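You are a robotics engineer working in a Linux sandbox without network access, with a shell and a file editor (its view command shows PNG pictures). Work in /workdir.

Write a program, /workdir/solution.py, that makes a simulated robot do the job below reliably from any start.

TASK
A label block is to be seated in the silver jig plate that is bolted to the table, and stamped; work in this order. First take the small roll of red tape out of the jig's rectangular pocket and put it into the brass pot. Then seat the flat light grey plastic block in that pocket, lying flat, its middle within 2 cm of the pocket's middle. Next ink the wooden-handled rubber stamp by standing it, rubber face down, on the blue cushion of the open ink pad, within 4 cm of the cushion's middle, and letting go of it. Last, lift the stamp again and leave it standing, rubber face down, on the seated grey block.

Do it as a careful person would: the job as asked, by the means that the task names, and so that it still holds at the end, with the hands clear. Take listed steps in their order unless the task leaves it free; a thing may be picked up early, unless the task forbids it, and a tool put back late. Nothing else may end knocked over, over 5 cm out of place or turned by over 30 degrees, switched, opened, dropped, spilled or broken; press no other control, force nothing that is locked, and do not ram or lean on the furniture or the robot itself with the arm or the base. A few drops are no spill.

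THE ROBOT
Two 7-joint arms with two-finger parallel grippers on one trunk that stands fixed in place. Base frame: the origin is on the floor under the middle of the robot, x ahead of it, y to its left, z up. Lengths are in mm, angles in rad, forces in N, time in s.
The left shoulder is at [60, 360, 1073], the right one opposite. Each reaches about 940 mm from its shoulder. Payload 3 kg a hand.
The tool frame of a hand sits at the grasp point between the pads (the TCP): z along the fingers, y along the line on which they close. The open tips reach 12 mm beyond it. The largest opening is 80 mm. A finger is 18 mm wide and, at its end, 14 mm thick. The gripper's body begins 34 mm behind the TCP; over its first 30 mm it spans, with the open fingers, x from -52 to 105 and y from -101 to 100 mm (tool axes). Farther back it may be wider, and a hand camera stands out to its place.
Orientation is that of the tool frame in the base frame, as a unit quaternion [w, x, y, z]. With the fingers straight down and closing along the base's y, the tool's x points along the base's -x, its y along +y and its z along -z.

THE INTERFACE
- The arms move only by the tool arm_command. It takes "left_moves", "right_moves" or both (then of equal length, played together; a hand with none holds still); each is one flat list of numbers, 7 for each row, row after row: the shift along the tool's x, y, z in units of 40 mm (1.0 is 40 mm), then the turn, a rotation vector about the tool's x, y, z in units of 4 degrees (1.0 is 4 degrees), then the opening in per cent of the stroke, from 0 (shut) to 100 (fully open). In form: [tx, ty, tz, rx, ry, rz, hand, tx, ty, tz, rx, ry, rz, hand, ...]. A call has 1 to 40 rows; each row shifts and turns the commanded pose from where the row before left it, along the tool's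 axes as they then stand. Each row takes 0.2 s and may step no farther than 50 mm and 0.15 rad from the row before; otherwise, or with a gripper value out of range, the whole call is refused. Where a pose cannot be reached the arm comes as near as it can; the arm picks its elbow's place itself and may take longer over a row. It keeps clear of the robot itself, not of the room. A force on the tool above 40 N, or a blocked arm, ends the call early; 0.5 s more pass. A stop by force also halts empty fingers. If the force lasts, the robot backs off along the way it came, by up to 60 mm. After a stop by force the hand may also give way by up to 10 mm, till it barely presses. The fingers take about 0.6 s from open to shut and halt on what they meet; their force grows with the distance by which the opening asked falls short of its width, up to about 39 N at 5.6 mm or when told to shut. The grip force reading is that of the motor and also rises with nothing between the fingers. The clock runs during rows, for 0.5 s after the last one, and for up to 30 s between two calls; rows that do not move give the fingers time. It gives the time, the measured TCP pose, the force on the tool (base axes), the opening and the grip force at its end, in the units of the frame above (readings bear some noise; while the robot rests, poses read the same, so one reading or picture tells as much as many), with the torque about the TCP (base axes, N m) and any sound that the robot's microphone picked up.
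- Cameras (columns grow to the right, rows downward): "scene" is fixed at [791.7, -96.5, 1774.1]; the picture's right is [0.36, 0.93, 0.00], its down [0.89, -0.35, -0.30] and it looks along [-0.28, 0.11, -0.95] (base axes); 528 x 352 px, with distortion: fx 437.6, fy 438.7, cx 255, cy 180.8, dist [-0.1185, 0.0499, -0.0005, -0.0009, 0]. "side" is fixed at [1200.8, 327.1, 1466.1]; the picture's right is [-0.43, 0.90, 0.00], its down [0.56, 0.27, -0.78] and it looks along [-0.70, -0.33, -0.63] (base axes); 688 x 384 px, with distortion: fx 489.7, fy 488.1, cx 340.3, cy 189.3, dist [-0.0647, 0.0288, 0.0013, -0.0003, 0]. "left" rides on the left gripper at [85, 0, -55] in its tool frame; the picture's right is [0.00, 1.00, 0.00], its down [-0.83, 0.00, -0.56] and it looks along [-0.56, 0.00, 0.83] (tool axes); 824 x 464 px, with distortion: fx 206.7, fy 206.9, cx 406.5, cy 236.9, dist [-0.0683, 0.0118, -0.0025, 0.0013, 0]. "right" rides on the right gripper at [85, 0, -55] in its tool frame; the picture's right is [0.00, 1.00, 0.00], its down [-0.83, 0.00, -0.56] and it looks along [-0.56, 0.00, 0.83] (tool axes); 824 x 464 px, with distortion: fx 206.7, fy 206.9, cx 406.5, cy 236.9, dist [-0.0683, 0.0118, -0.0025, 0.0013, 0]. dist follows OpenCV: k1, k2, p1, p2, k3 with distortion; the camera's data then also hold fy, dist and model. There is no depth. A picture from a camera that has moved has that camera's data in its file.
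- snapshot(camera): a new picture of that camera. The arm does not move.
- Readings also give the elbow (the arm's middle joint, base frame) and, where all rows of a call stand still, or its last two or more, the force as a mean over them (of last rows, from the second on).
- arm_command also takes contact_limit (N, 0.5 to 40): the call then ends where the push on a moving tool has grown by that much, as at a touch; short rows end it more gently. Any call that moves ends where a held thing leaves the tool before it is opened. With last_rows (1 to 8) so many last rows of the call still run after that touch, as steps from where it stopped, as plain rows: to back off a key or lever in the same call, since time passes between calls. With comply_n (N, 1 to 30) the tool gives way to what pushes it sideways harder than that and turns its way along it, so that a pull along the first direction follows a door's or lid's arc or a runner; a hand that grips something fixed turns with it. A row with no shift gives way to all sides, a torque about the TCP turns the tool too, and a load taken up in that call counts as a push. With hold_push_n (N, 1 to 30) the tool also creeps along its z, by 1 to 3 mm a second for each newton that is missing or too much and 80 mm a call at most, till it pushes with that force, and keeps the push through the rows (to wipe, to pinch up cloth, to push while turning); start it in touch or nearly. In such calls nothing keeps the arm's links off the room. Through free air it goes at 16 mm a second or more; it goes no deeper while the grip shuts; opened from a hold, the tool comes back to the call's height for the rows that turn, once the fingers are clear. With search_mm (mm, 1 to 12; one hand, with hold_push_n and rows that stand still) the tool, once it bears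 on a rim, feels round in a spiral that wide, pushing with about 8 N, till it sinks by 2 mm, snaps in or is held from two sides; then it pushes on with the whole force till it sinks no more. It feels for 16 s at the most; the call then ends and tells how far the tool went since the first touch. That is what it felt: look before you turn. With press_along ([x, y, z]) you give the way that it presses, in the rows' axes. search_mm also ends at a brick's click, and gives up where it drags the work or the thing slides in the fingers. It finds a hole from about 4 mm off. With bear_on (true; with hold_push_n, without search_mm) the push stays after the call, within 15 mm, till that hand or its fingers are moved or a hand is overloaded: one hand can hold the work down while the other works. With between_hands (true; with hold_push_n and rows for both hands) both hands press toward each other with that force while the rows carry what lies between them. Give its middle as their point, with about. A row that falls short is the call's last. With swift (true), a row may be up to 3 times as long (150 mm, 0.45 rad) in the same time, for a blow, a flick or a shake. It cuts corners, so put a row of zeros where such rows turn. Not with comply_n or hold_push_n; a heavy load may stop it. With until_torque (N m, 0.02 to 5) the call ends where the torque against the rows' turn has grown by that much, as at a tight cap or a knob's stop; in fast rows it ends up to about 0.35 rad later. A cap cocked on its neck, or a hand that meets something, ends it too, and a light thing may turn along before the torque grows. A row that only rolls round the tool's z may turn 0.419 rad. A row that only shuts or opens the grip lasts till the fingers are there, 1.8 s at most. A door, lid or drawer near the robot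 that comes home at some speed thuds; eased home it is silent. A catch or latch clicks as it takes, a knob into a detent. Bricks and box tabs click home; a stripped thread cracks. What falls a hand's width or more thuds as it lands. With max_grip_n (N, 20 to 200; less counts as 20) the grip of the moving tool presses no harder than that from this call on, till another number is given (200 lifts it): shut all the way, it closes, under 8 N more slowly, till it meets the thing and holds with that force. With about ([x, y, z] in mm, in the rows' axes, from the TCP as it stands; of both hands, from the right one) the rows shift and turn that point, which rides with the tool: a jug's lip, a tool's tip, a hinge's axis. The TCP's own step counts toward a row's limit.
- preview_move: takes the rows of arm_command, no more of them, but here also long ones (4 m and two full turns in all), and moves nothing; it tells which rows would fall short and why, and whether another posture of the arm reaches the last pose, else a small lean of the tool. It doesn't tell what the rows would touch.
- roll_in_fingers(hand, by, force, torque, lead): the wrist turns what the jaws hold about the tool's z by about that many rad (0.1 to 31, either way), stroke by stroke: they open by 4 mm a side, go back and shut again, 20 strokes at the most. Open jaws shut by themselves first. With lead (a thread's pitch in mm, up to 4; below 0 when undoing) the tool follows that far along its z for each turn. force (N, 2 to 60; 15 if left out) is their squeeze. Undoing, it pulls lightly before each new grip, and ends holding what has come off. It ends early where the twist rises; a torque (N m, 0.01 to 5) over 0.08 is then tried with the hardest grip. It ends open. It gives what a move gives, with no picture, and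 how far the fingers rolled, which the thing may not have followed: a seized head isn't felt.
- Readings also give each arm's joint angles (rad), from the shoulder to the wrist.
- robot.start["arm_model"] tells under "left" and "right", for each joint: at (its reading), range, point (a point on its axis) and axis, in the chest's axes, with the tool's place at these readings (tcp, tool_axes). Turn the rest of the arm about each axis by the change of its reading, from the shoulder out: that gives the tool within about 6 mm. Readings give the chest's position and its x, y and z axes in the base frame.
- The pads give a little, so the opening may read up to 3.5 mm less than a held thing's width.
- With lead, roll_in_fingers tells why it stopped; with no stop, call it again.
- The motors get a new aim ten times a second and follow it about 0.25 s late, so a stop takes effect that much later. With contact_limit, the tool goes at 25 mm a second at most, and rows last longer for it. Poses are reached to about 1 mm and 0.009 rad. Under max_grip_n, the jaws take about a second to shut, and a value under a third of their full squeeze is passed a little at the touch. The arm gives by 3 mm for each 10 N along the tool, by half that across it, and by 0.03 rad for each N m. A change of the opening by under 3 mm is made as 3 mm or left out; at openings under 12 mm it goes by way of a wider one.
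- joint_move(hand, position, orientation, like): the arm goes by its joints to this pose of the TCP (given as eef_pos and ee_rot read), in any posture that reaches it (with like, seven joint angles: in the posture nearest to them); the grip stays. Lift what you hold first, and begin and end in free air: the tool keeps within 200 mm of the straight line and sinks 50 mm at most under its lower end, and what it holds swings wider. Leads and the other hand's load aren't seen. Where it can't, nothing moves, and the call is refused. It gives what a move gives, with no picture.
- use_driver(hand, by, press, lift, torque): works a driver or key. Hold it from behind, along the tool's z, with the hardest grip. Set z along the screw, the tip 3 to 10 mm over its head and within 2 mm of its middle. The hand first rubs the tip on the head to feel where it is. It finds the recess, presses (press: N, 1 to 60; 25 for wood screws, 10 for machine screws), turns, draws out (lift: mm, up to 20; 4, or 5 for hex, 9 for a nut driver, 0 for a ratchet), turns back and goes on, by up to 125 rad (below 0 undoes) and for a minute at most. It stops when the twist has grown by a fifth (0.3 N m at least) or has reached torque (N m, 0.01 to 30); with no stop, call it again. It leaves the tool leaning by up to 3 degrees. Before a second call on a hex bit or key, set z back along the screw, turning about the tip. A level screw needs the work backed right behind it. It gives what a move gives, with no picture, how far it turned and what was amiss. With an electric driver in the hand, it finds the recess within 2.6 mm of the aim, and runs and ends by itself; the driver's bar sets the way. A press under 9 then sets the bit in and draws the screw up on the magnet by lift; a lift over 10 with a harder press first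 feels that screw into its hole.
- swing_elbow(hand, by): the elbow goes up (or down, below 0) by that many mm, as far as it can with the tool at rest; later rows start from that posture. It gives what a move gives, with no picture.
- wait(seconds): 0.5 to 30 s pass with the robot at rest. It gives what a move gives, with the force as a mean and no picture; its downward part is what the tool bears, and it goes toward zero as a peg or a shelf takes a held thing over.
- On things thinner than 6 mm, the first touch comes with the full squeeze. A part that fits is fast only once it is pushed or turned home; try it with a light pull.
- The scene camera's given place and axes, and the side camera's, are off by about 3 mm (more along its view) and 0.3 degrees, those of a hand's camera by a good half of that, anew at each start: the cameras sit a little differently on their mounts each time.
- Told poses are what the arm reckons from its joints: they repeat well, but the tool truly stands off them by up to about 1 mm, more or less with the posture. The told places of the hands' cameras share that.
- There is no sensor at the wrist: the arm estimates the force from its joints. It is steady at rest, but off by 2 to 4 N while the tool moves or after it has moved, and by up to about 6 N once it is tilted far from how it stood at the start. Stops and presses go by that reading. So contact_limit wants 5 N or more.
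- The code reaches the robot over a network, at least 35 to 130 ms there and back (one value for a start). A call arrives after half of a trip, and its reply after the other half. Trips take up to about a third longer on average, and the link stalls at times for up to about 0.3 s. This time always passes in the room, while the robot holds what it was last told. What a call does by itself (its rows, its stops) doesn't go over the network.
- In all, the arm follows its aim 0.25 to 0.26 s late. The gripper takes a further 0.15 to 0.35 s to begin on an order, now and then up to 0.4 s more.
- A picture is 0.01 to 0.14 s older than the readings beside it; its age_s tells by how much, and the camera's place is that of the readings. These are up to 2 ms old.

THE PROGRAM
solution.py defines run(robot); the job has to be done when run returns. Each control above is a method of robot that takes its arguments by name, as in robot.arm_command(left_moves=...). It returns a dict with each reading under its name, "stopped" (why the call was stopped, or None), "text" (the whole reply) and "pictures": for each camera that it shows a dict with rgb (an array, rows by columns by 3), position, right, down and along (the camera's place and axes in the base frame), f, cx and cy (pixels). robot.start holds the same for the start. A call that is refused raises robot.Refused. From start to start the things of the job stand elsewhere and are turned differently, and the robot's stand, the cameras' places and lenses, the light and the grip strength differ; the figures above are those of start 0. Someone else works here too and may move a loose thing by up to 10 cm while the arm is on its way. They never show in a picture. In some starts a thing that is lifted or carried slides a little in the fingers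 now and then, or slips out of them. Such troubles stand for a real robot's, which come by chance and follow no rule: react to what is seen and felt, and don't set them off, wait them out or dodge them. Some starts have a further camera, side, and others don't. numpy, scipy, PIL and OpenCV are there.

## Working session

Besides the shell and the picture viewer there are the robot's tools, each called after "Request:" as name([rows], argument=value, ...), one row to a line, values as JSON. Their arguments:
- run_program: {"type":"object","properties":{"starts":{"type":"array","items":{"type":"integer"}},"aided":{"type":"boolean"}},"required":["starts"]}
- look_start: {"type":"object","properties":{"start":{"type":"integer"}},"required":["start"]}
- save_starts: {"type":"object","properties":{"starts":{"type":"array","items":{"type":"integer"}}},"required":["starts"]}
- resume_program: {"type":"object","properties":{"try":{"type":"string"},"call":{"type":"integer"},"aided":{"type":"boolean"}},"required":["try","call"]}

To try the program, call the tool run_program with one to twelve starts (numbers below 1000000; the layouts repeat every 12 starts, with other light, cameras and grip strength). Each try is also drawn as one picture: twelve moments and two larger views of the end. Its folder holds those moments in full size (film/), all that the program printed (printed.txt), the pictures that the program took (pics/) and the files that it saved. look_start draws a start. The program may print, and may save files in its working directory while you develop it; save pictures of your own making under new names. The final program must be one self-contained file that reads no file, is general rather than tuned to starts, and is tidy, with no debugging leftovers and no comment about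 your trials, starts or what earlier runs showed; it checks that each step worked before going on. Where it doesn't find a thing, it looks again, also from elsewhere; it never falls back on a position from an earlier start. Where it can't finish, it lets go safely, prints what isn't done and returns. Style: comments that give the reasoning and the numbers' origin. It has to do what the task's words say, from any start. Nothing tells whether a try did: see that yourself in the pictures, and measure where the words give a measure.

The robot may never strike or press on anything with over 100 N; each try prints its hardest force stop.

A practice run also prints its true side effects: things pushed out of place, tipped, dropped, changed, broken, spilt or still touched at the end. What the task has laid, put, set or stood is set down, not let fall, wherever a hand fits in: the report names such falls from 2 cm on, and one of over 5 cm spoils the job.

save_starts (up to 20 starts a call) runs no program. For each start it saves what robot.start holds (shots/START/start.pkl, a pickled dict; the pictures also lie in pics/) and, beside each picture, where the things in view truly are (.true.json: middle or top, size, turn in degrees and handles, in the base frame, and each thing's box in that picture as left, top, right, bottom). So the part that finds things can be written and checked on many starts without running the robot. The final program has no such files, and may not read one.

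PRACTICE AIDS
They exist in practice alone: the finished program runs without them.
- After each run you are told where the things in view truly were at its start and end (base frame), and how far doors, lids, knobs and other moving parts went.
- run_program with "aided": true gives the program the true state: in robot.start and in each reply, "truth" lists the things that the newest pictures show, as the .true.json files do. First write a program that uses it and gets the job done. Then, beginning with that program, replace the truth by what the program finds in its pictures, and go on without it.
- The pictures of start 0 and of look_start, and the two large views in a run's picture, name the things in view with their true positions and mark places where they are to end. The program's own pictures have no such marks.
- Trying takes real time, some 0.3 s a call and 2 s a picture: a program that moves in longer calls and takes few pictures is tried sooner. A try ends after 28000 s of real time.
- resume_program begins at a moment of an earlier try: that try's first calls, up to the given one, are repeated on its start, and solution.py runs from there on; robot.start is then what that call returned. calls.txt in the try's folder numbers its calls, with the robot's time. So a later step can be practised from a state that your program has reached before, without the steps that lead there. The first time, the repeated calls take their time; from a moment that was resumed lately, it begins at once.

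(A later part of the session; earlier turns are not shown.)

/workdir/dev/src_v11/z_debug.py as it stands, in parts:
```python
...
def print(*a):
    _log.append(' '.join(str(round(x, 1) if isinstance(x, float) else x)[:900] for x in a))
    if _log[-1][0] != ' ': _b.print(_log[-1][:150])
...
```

View /tmp/a.png

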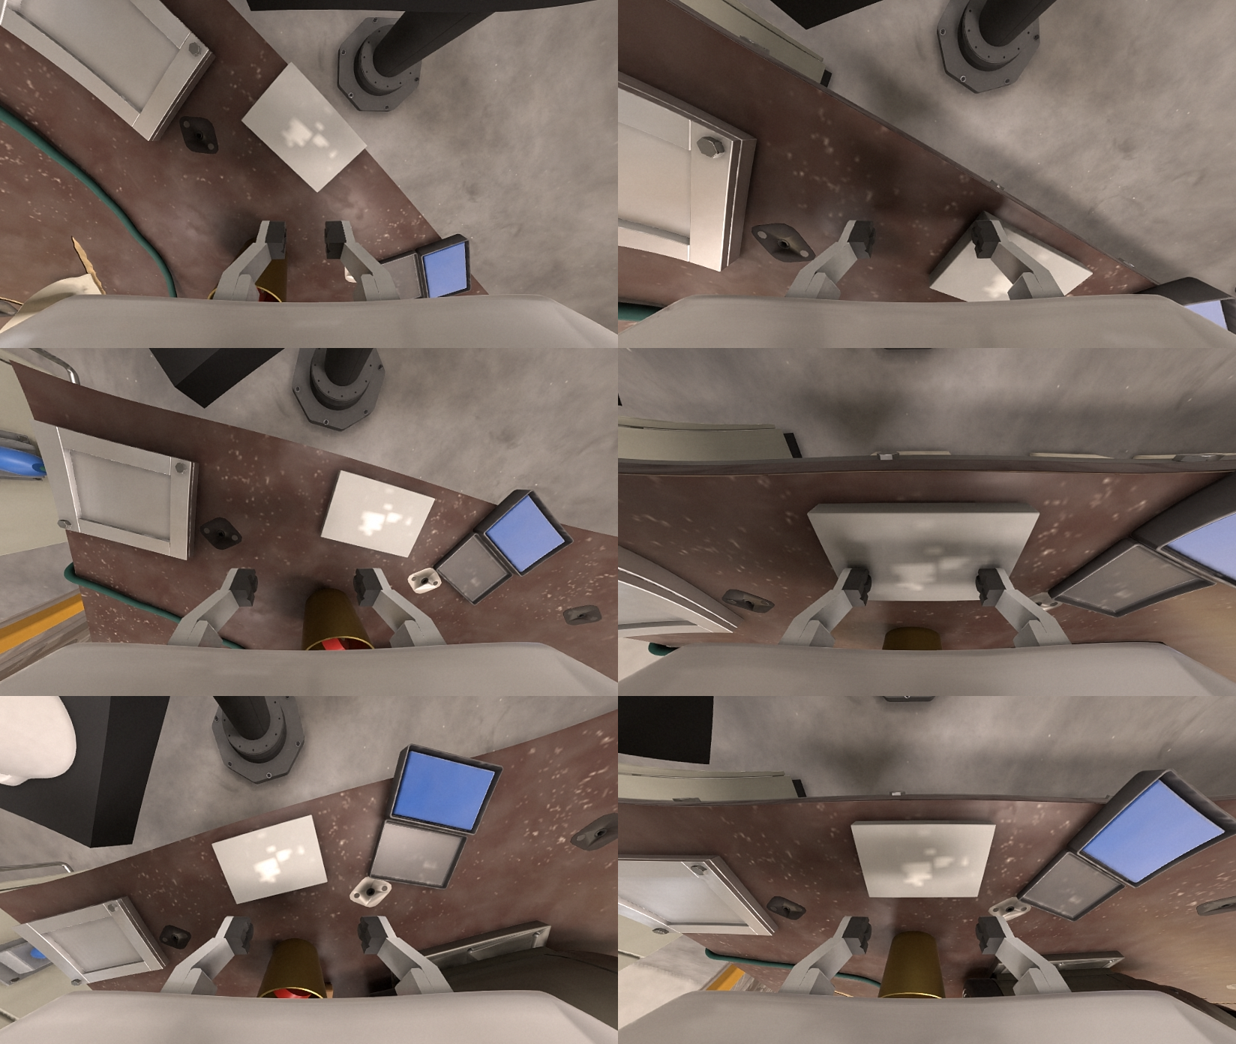

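```bash
cd /workdir && cat > solution.py <<'E'
def run(robot):
    s = robot.start
    print({k: s.get(k) for k in ('time_s', 'stopped', 'right_eef_pos', 'right_force', 'right_ft_torque', 'right_finger_gap', 'right_joint angles', 'right_elbow')})
    print(s['text'][:300])
E
```

```text
(no output)
```

Request:
resume_program(try="055_start245045", call=80)

```text
start 245045: the program ran to its end; ended at 126 s after 0 calls; force stops 0; side effects: none; picture: runs/056_start245045/film.png
truly, at the start (base frame, mm): insulating tape middle [256.0, -609.0, 799.0], turned 52.0 degrees; brass oil pot middle [531.0, -472.0, 820.0], turned -46.0 degrees; plastic test coupon middle [353.0, -408.0, 786.0], turned -135.0 degrees; pocket of the coupon jig top [255.0, -608.0, 790.0], turned -135.0 degrees; rubber stamp middle [612.0, -522.0, 819.0], turned -61.0 degrees; ink pad top [560.0, -189.0, 794.0], turned -159.0 degrees; green start button middle [-67.0, -831.0, 873.0], slid to -0.0 (shut 0.0, open 5.0); speed dial middle [0.0, -948.0, 874.0], turned to 90.0 degrees (shut 0.0, open 270.0); red stop button middle [-113.0, -877.0, 873.0], slid to -0.0 (shut 0.0, open 5.0); ink pad middle [573.0, -223.0, 788.0], turned -159.0 degrees; vacuum pump switch middle [-99.0, -1047.0, 877.0], turned to 0.0 degrees (shut 0.0, open 90.0); vacuum valve lever middle [-200.0, -971.0, 889.0], turned to 0.0 degrees (shut 0.0, open 90.0)
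truly, at the end (base frame, mm): insulating tape middle [531.0, -472.0, 814.0], turned -180.0 degrees; brass oil pot middle [531.0, -472.0, 820.0], turned -46.0 degrees; plastic test coupon middle [433.0, -355.0, 786.0], turned -135.0 degrees; pocket of the coupon jig top [255.0, -608.0, 790.0], turned -135.0 degrees; rubber stamp middle [612.0, -522.0, 819.0], turned -61.0 degrees; ink pad top [560.0, -189.0, 794.0], turned -159.0 degrees; ink pad middle [573.0, -223.0, 788.0], turned -159.0 degrees; spindle tool middle [829.0, -372.0, 849.0], turned -2.0 degrees
truly, parts that move: green start button slides from 0 (shut) to 5 (open) mm: -0 at the start, -0 to -0 on the way, -0 at the end; speed dial turns from 0 (shut) to 270 (open) degrees: 90 at the start, 90 to 90 on the way, 90 at the end; red stop button slides from 0 (shut) to 5 (open) mm: -0 at the start, -0 to -0 on the way, -0 at the end; vacuum pump switch turns from 0 (shut) to 90 (open) degrees: 0 at the start, 0 to 0 on the way, 0 at the end; vacuum valve lever turns from 0 (shut) to 90 (open) degrees: 0 at the start, 0 to 0 on the way, 0 at the end
{'time_s': 126.3, 'stopped': "stopped in row 11 (right hand): the force on the tool changed by as much as was asked; the commanded pose now lies on the row's line, as far along as the tool got", 'right_eef_pos': [438.4, -358.7, 804.2], 'right_force': [0.4, 0.4, -0.8], 'right_ft_torque': [0.02, -0.1, -0.11], 'right_finger_gap': 71.5, 'right_joint angles': [-0.094, 0.166, 0.082, 2.777, -0.059, 0.201, 0.833], 'right_elbow': [192.9, -366.1, 1371.1]}
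time_s: 126.3
left_eef_pos: [458.6, 337.8, 1149.8]
left_ee_rot: [0.001, 0.219, 0.976, -0.001]
left_force: [-0.8, 1.0, 1.0]
left_ft_torque: [0.07, -0.04, 0.0]
left_finger_gap: 80.1
left_grasp_force: 0.1
left_joint angles: [0.569, -0.56, -0.426, 2.365, -0.229, 1.3, -0.18]
left_elbow: [-10.2, 445.0, 13
```

Request:
resume_program(try="055_start245045", call=82)

```text
start 245045: the program ran to its end; ended at 130 s after 0 calls; force stops 0; side effects: coupon is still touched; picture: runs/057_start245045/film.png
truly, at the start (base frame, mm): insulating tape middle [256.0, -609.0, 799.0], turned 52.0 degrees; brass oil pot middle [531.0, -472.0, 820.0], turned -46.0 degrees; plastic test coupon middle [353.0, -408.0, 786.0], turned -135.0 degrees; pocket of the coupon jig top [255.0, -608.0, 790.0], turned -135.0 degrees; rubber stamp middle [612.0, -522.0, 819.0], turned -61.0 degrees; ink pad top [560.0, -189.0, 794.0], turned -159.0 degrees; green start button middle [-67.0, -831.0, 873.0], slid to -0.0 (shut 0.0, open 5.0); speed dial middle [0.0, -948.0, 874.0], turned to 90.0 degrees (shut 0.0, open 270.0); red stop button middle [-113.0, -877.0, 873.0], slid to -0.0 (shut 0.0, open 5.0); ink pad middle [573.0, -223.0, 788.0], turned -159.0 degrees; vacuum pump switch middle [-99.0, -1047.0, 877.0], turned to 0.0 degrees (shut 0.0, open 90.0); vacuum valve lever middle [-200.0, -971.0, 889.0], turned to 0.0 degrees (shut 0.0, open 90.0)
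truly, at the end (base frame, mm): insulating tape middle [531.0, -472.0, 814.0], turned -180.0 degrees; brass oil pot middle [531.0, -472.0, 820.0], turned -46.0 degrees; plastic test coupon middle [437.0, -293.0, 786.0], turned -135.0 degrees; pocket of the coupon jig top [255.0, -608.0, 790.0], turned -135.0 degrees; rubber stamp middle [612.0, -522.0, 819.0], turned -61.0 degrees; ink pad top [560.0, -189.0, 794.0], turned -159.0 degrees; ink pad middle [573.0, -223.0, 788.0], turned -159.0 degrees; spindle tool middle [829.0, -372.0, 849.0], turned -2.0 degrees
truly, parts that move: green start button slides from 0 (shut) to 5 (open) mm: -0 at the start, -0 to -0 on the way, -0 at the end; speed dial turns from 0 (shut) to 270 (open) degrees: 90 at the start, 90 to 90 on the way, 90 at the end; red stop button slides from 0 (shut) to 5 (open) mm: -0 at the start, -0 to -0 on the way, -0 at the end; vacuum pump switch turns from 0 (shut) to 90 (open) degrees: 0 at the start, 0 to 0 on the way, 0 at the end; vacuum valve lever turns from 0 (shut) to 90 (open) degrees: 0 at the start, 0 to 0 on the way, 0 at the end
{'time_s': 129.8, 'stopped': None, 'right_eef_pos': [443.2, -293.8, 804.1], 'right_force': [1.7, -2.1, 8.1], 'right_ft_torque': [0.07, -0.01, -0.11], 'right_finger_gap': 71.5, 'right_joint angles': [0.056, 0.185, 0.096, 2.744, -0.087, 0.215, 1.023], 'right_elbow': [197.9, -344.1, 1369.1]}
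time_s: 129.8
left_eef_pos: [458.5, 337.8, 1149.8]
left_ee_rot: [0.001, 0.219, 0.976, -0.001]
left_force: [-1.2, 0.6, 1.0]
left_ft_torque: [0.16, -0.16, 0.02]
left_finger_gap: 80.1
left_grasp_force: 0.1
left_joint angles: [0.569, -0.56, -0.426, 2.365, -0.229, 1.3, -0.18]
left_elbow: [-10.2, 445.0, 1
```

```bash
cd /workdir && cp dev/final_candidate_4.py solution.py && md5sum solution.py
```

```text
91742f69bc0318ac9751f9904e7be519  solution.py
```

```bash
cd /workdir && cat src/a_head.py; sed -n 1,100p src/f_job.py; sed -n 560,760p src/f_job.py
```

```text
"""Tape into the pot, block into the jig, ink the stamp, stand it on the block.

Lengths are in mm and angles in degrees, in the robot's base frame.  The sizes
of the things were measured on pictures of them and by touching them; where
they stand is found anew in the pictures, and again before each grip.
"""
import contextlib
import functools
import itertools
import math

import cv2
import numpy as np
from scipy.ndimage import binary_fill_holes
from scipy.optimize import minimize
from scipy.spatial.transform import Rotation

UP = np.array([0.0, 0.0, 1.0])
TABLE = 780.0                    # the bench top above the floor
TALLEST = 145.0                  # the spindle, the tallest thing on it, is 138 high
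JIG = (170.0, 125.0, 15.0)       # length, width, height of the rim
POCKET = (124.0, 84.0, 10.0)     # length, width, height of the floor
BLOCK = (120.0, 80.0, 12.0)
CUSHION = (96.0, 58.0, 14.0)
CASE = (110.0, 72.0, 16.0)       # round the cushion
LID = (110.0, 72.0, 7.0)         # lies open beside the case
TAPE_RADIUS, TAPE_WIDTH = 31.0, 19.0
POT_RADIUS, POT_HEIGHT, POT_FLOOR = 42.0, 80.0, 4.0
KNOB = 62.0                      # the middle of the stamp's knob above its rubber


def turn(axis, angle):
    c, s = math.cos(math.radians(angle)), math.sin(math.radians(angle))
    return np.array({'x': ((1, 0, 0), (0, c, -s), (0, s, c)),
                     'y': ((c, 0, s), (0, 1, 0), (-s, 0, c)),
                     'z': ((c, -s, 0), (s, c, 0), (0, 0, 1))}[axis])


def heading(angle):
    return np.array([np.cos(np.radians(angle)), np.sin(np.radians(angle)), 0.0])


def bearing(vector):
    return math.degrees(math.atan2(vector[1], vector[0]))


def wrap(angle, period=360.0):
    return (angle + period / 2) % period - period / 2


def apart(a, b):
    """Distance on the level."""
    return float(np.hypot(a[0] - b[0], a[1] - b[1]))


def lattice(xs, ys, zs):
    return np.array(list(itertools.product(xs, ys, zs)), float)


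def box(length, width, low, high, y=0.0):
    return lattice((-length / 2, length / 2), (y - width / 2, y + width / 2), (low, high))


def lathe(*rings):
    """A convex body of revolution, from (radius, height) pairs."""
    return np.array([radius * heading(angle) + z * UP
                     for radius, z in rings for angle in range(0, 360, 15)])


# Each shape is a list of convex parts.  The origin is in the middle of the
# underside, except for the tape, which has it in its centre.  What is carried
# has its points so close together that no other thing fits between them.
SHAPES = {
    'tape': [lathe((TAPE_RADIUS, -TAPE_WIDTH / 2), (TAPE_RADIUS, TAPE_WIDTH / 2))],
    'pot': [lathe((33.5, 0), (POT_RADIUS, POT_HEIGHT))],
    'stamp': [box(62, 32, 0, 17), lathe((6.5, 16), (6.5, 34)),
              lathe((6.5, 34), (13.5, 53), (15.5, 60), (12, 71), (2, 76))],
    'pad': [box(*CASE[:2], 0, CASE[2]), box(*LID[:2], 0, LID[2], y=CASE[1] + 1)],
    'block': [lattice(np.linspace(-0.5, 0.5, 7) * BLOCK[0], np.linspace(-0.5, 0.5, 5) * BLOCK[1], (0, BLOCK[2]))],
    'jig': [box(JIG[0], JIG[1], 0, JIG[2])],
}
# What the cameras pick out of the flat things is their upper face alone.
FACES = {**SHAPES,
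         'stamp': [box(60, 29, 12, 16), *SHAPES['stamp'][1:]],
         'pad': [box(CUSHION[0], CUSHION[1], CUSHION[2], CUSHION[2])],
         'block': [box(BLOCK[0], BLOCK[1], BLOCK[2], BLOCK[2])],
         'jig': [box(JIG[0], JIG[1], JIG[2], JIG[2])]}
# These may show the thing's colour or not: one side of the stamp bears a grey label.
FRINGES = {'stamp': [box(61, 31, 4, 16)]}


class Thing:
    """A thing at a pose.  `doubt` is how far off that pose may be."""

    def __init__(self, name, at, axes, doubt=0.0):
        self.name, self.at, self.axes, self.doubt = name, np.array(at, float), axes, doubt

    @property
    def yaw(self):
        return bearing(self.axes[:, 0])

    @property
    def upright(self):
        return abs(self.axes[2, 2]) > 0.9

    def parts(self, shapes=SHAPES):
        return [part @ self.axes.T + self.at for part in shapes.get(self.name, ())]

    def faces(self):
        """What a camera picks out of it.  Of the stamp's base that is the side that is up."""
        if self.name == 'stamp' and abs(self.axes[2, 1]) > 0.7:
            return self.parts({'stamp': [box(60, 2, 5, 16, y=15 * np.sign(self.axes[2, 1])), *SHAPES['stamp'][1:]]})
        return self.parts(FACES)

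    def local(self, point):
        return (np.asarray(point) - self.at) @ self.axes

    def covers(self, point, size, margin=0.0):
        x, y, _ = self.local([point[0], point[1], self.at[2]])
        return abs(x) < size[0] / 2 + margin and abs(y) < size[1] / 2 + margin


class Setback(Exception):
    """A step did not go as planned; the job goes on from a fresh look."""


class Slip(Setback):
    """What was held has left the fingers."""


class NoGrip(Setback):
    """Every grip on a thing is blocked or out of reach."""


# ---------------------------------------------------------------- the job

class Job:
    def __init__(self, robot):
        self.robot, self.bench = robot, Bench()
        self.things = self.bench.things
        self.arms = [Arm(robot, 'right'), Arm(robot, 'left')]
        self.cast = colour_cast(robot.start['pictures']['scene'])
        self.busy = None  # the arm that is out over the bench
        self.charted = self.seated = self.inked = False
        self.unseen = []     # what a close look has not found where the scene camera put it
        self.touched = None  # the block as it was thought to lie at a touch that didn't move it

    # -- getting about and looking

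    def travel(self, arm, poses):
        """Bring one arm to the first of these poses, in a posture that is good for the others too.

        The other arm is put out of the way first.  Along straight paths the elbow drifts,
        so an empty hand that would end up awkwardly rises and goes by its joints instead.
        """
        if self.busy is not arm:
            self.retire()
        self.busy = arm
        path, all_round = route(arm, self.bench, poses, spare=float(not arm.held)), self.bench.all_round()
        if not arm.held and not (path and arm.drift(path, all_round) < max(abs(arm.joints[2]) + 0.1, 0.8)):
            # The poses may have shifted a little since they were planned.
            joints = arm.posture_for(poses, all_round) or arm.posture_for(poses, all_round, spare=0.4)
            if not joints:
                arm.fail(poses[0], 'no posture leads there')
            self.rise(arm)
            arm.swing(arm.aloft(poses[0]), joints)
            path = route(arm, self.bench, poses)
        if not path:
            arm.fail(poses[0], 'no way leads there')
        arm.preview(path + poses[1:2])
        # A load goes at 75 mm a second at most: what slips out keeps its speed, and would roll far or tip over.
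        arm.move(*path, step=15.0 if arm.held else 45.0)

    def rise(self, arm):
        """Up to where a move by the joints is safe.  If a joint's stop is in the way, the hand
        leans less or more, or turns, as it goes; failing that, 220 mm over the bench has to do."""
        tops = [arm.aloft(pose_at(arm.pose[:3], arm.pose[3] + spin, *np.clip(lean * arm.pose[4:], -65, 65)))
                for spin, lean in itertools.product((0, 45, -45), (1.0, 0.5, 0.0, 1.5, 2.5))]
        path = next(filter(None, (route(arm, self.bench, [top]) for top in tops)), None)
        arm.send(arm.rows(path or next(paths(arm, self.bench, tops[0])), 45.0, 7.0))
        if arm.pose[2] < TABLE + 220:
            raise Setback(f'the {arm.side} arm cannot rise')

    def retire(self):
        """The busy arm goes off to its own side, above the cabinet and out of the scene camera's way."""
        if self.busy:
            arm, inward = self.busy, self.bench.inward
            place = arm.shoulder + 400 * heading(inward + 42 * arm.sign)
            self.travel(arm, [arm.wound(pose_at((place[0], place[1], 1150.0), inward + 20 * arm.sign))])
            self.busy = None

    def scene(self):
        picture = self.robot.snapshot(camera='scene')['pictures']['scene']
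        return View(picture, self.cast, [part for arm in self.arms for part in arm.body()])

    def begin(self):
        """Get the arms out of the picture, then chart the bench."""
        self.bench.find_top(self.scene())
        for self.busy in self.arms:
            self.busy.set_gap(STROKE)
            self.busy.calibrate()
            self.retire()
        views = [self.scene()] + [arm.view() for arm in self.arms]
        self.bench.find_top(views[0], views[1:])
        missing, shoulders = self.bench.update(views[0], NAMES), [arm.shoulder for arm in self.arms]
        self.bench.chart_fixtures(views, shoulders)
        if missing:  # till it is found, a thing passes for a fixture
            self.survey()
            self.bench.chart_fixtures(views, shoulders)
        self.charted = True

    def survey(self):
        """Find the things anew; what the scene camera misses, the hands look for."""
        self.retire()
        bench = self.bench
        # The jig is bolted down, so one close look at it is enough; on it the block can't be told from afar.
        settled = {'jig': self.jig_is_sure(), 'block': self.block_on_jig()}
        wanted = [name for name in NAMES if not settled.get(name)]
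        missing = bench.update(self.scene(), wanted, ['block'], within=np.inf)
        missing, self.unseen = [name for name in wanted if name in missing + self.unseen], []
        self.seated &= self.block_on_jig()
        left = heading(bench.inward + 90)
        middle = bench.edge - left * (bench.edge @ left) + 130 * heading(bench.inward)
        places = [self.things[name].at for name in (*missing, 'pot', 'jig') if name in self.things]
        # From 280 mm up a hand's camera shows all of the pot to 85 mm on its narrowest side.
        for place in places + [middle + 170 * index * left for index in (0, 1, 2, 3, -1, -2, -3)]:
            if missing and on_map(bench.top, place):
                with contextlib.suppress(Setback):
                    arm = self.view_from_above((*place[:2], TABLE), 280.0)
                    missing = bench.update(arm.view(), missing, within=np.inf)
        if missing:
            raise Setback(f'the {" and the ".join(missing)} cannot be found')

            arm.move(shifted(arm.pose, 30 * UP), step=15.0)
            if self.seated:
                return
            self.things['block'] = self.bench.find_on_jig(self.view_from_above(goal.at).view())
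            goal = self.pocket(self.things['block'])
            arm, end = self.press(goal, *corners)
            # To the pocket and round about it, by the picture's error; once it has sunk, the fingers pass over it.
            self.rub(arm, *[end + [*goal.axes @ (x, y, 0) * span, twist, 0, 0] for x, y, twist in (
                (0, 0, 0), (0, 1, 0), (1, 1, 1.5), (1, -1, -1.5), (-1, -1, 1.5), (-1, 1, -1.5), (0, 0, 0))])
        raise Setback('the block does not sink into the pocket')

    # -- the whole

    def stands_on(self, base, size):
        """Whether the stamp stands there with its rubber, 32 mm wide, inside the edges."""
        stamp, base = self.things.get('stamp'), self.things.get(base)
        return bool(stamp and base and stamp.upright and base.covers(stamp.at, size, -14))

    def still_to_do(self):
        steps = (('putting the tape into the pot', self.bench.tape_in_pot()),
                 ('seating the block in the jig', self.seated),
                 ('inking the stamp', self.inked),
                 ('standing the stamp on the block', self.seated and self.stands_on('block', BLOCK)))
        return [name for name, done in steps if not done]

    def step(self):
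        """Do the next thing that is still to do."""
        things = self.things
        if not self.bench.tape_in_pot():
            self.transfer('tape', 'pot', lambda held: places_in_pot(held, things['pot']))
        elif not self.block_on_jig():
            self.fetch_block()
        elif not self.seated:
            self.settle_block()
        elif not self.inked:
            self.transfer('stamp', 'pad', lambda held: places_on_face(held, things['pad'], CUSHION))
            self.inked = self.stands_on('pad', CUSHION)
        else:
            self.transfer('stamp', 'block', lambda held: places_on_face(held, things['block'], BLOCK))

    def put_away(self, arm):
        """Set down what a hand still holds: the block where it came from, the others on a bare place."""
        name = arm.held.name
        if name == 'block':
            hand = Scoop(arm, 1 if arm.pose[5] < 0 else -1, self.bench.inward, 45)
            self.lay(arm, hand.laying(self.things['block'].at + Scoop.OVERHANG * hand.forward))
        elif name == 'tape':
            stands = self.stands_for_tape(self.spots_toward(name, arm.pose, arm.pose))
            self.set_down(arm, lambda held: places_on_edge(held, stands), [])
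        else:
            spots = self.spots_toward(name, arm.pose, arm.pose)
            self.set_down(arm, lambda held: places_on_bench(held, spots), [])

    def back_off(self):
        """After a setback: set down what is still held, lift the hand clear and open it."""
        arm = self.busy
        if not arm:
            return
        for _ in range(2):
            if arm.held:
                with contextlib.suppress(Setback):
                    self.put_away(arm)
        arm.held = None
        arm.set_gap(arm.opening)
        # What no plan was left for, or has slid and hangs in the fingers anyhow: straight down till it rests.
        if arm.opening == 0 and arm.gap > 4:
            arm.send(arm.rows([pose_at((*arm.pose[:2], TABLE), *arm.pose[3:])], 4.0, 2.0), contact_limit=6.0)
            arm.set_gap(min(arm.gap + 15, STROKE))
        along = axes_of(arm.pose)[:, 2]
        out = shifted(arm.pose, -25 * along * (along[2] > -0.8))  # fingers that lie low may be under something
        arm.send(arm.rows([out, shifted(out, 60 * UP)], 15.0, 7.0))
        arm.set_gap(STROKE)


def run(robot):
    job, unsure, stuck = Job(robot), True, 0
    for _ in range(60):  # the job has about seven steps; the rest is for setbacks
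        try:
            if unsure:
                job.back_off()
                if not job.charted:
                    job.begin()
                job.survey()
                if not job.still_to_do():
                    break
            job.step()
            stuck = 0
            unsure = not job.still_to_do()  # the end is checked on a fresh look, with the hands away
        except Exception as setback:  # whatever went wrong, the hand must not be left where it is
            print(f'A setback: {setback}.')
            unsure, stuck = True, 0 if isinstance(setback, Slip) else stuck + 1
            if stuck == 10:
                break
        job.bench.margin = MARGIN if stuck < 2 else TIGHT
    if job.still_to_do():
        with contextlib.suppress(Setback):
            job.back_off()
    with contextlib.suppress(Setback):
        job.retire()
    left = job.still_to_do()
    print(f'Not done: {"; ".join(left)}.' if left else 'All done.')
```

```bash
cd /workdir && python3 -c "
from PIL import Image
W=Image.new('RGB',(528*3,352*2))
import glob
fs=sorted(glob.glob('runs/055_start250090/pics/*_scene.png'))[4:7]+['runs/055_start250090/pics/240_scene.png']+sorted(glob.glob('runs/055_start251099/pics/*_scene.png'))[-2:]
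print(fs)
for i,f in enumerate(fs): W.paste(Image.open(f).resize((528,352)),(528*(i%3),352*(i//3)))
W.save('/tmp/a.png')"; md5sum solution.py
```

```text
['runs/055_start250090/pics/036_scene.png', 'runs/055_start250090/pics/059_scene.png', 'runs/055_start250090/pics/083_scene.png', 'runs/055_start250090/pics/240_scene.png', 'runs/055_start251099/pics/167_scene.png', 'runs/055_start251099/pics/199_scene.png']
91742f69bc0318ac9751f9904e7be519  solution.py
```

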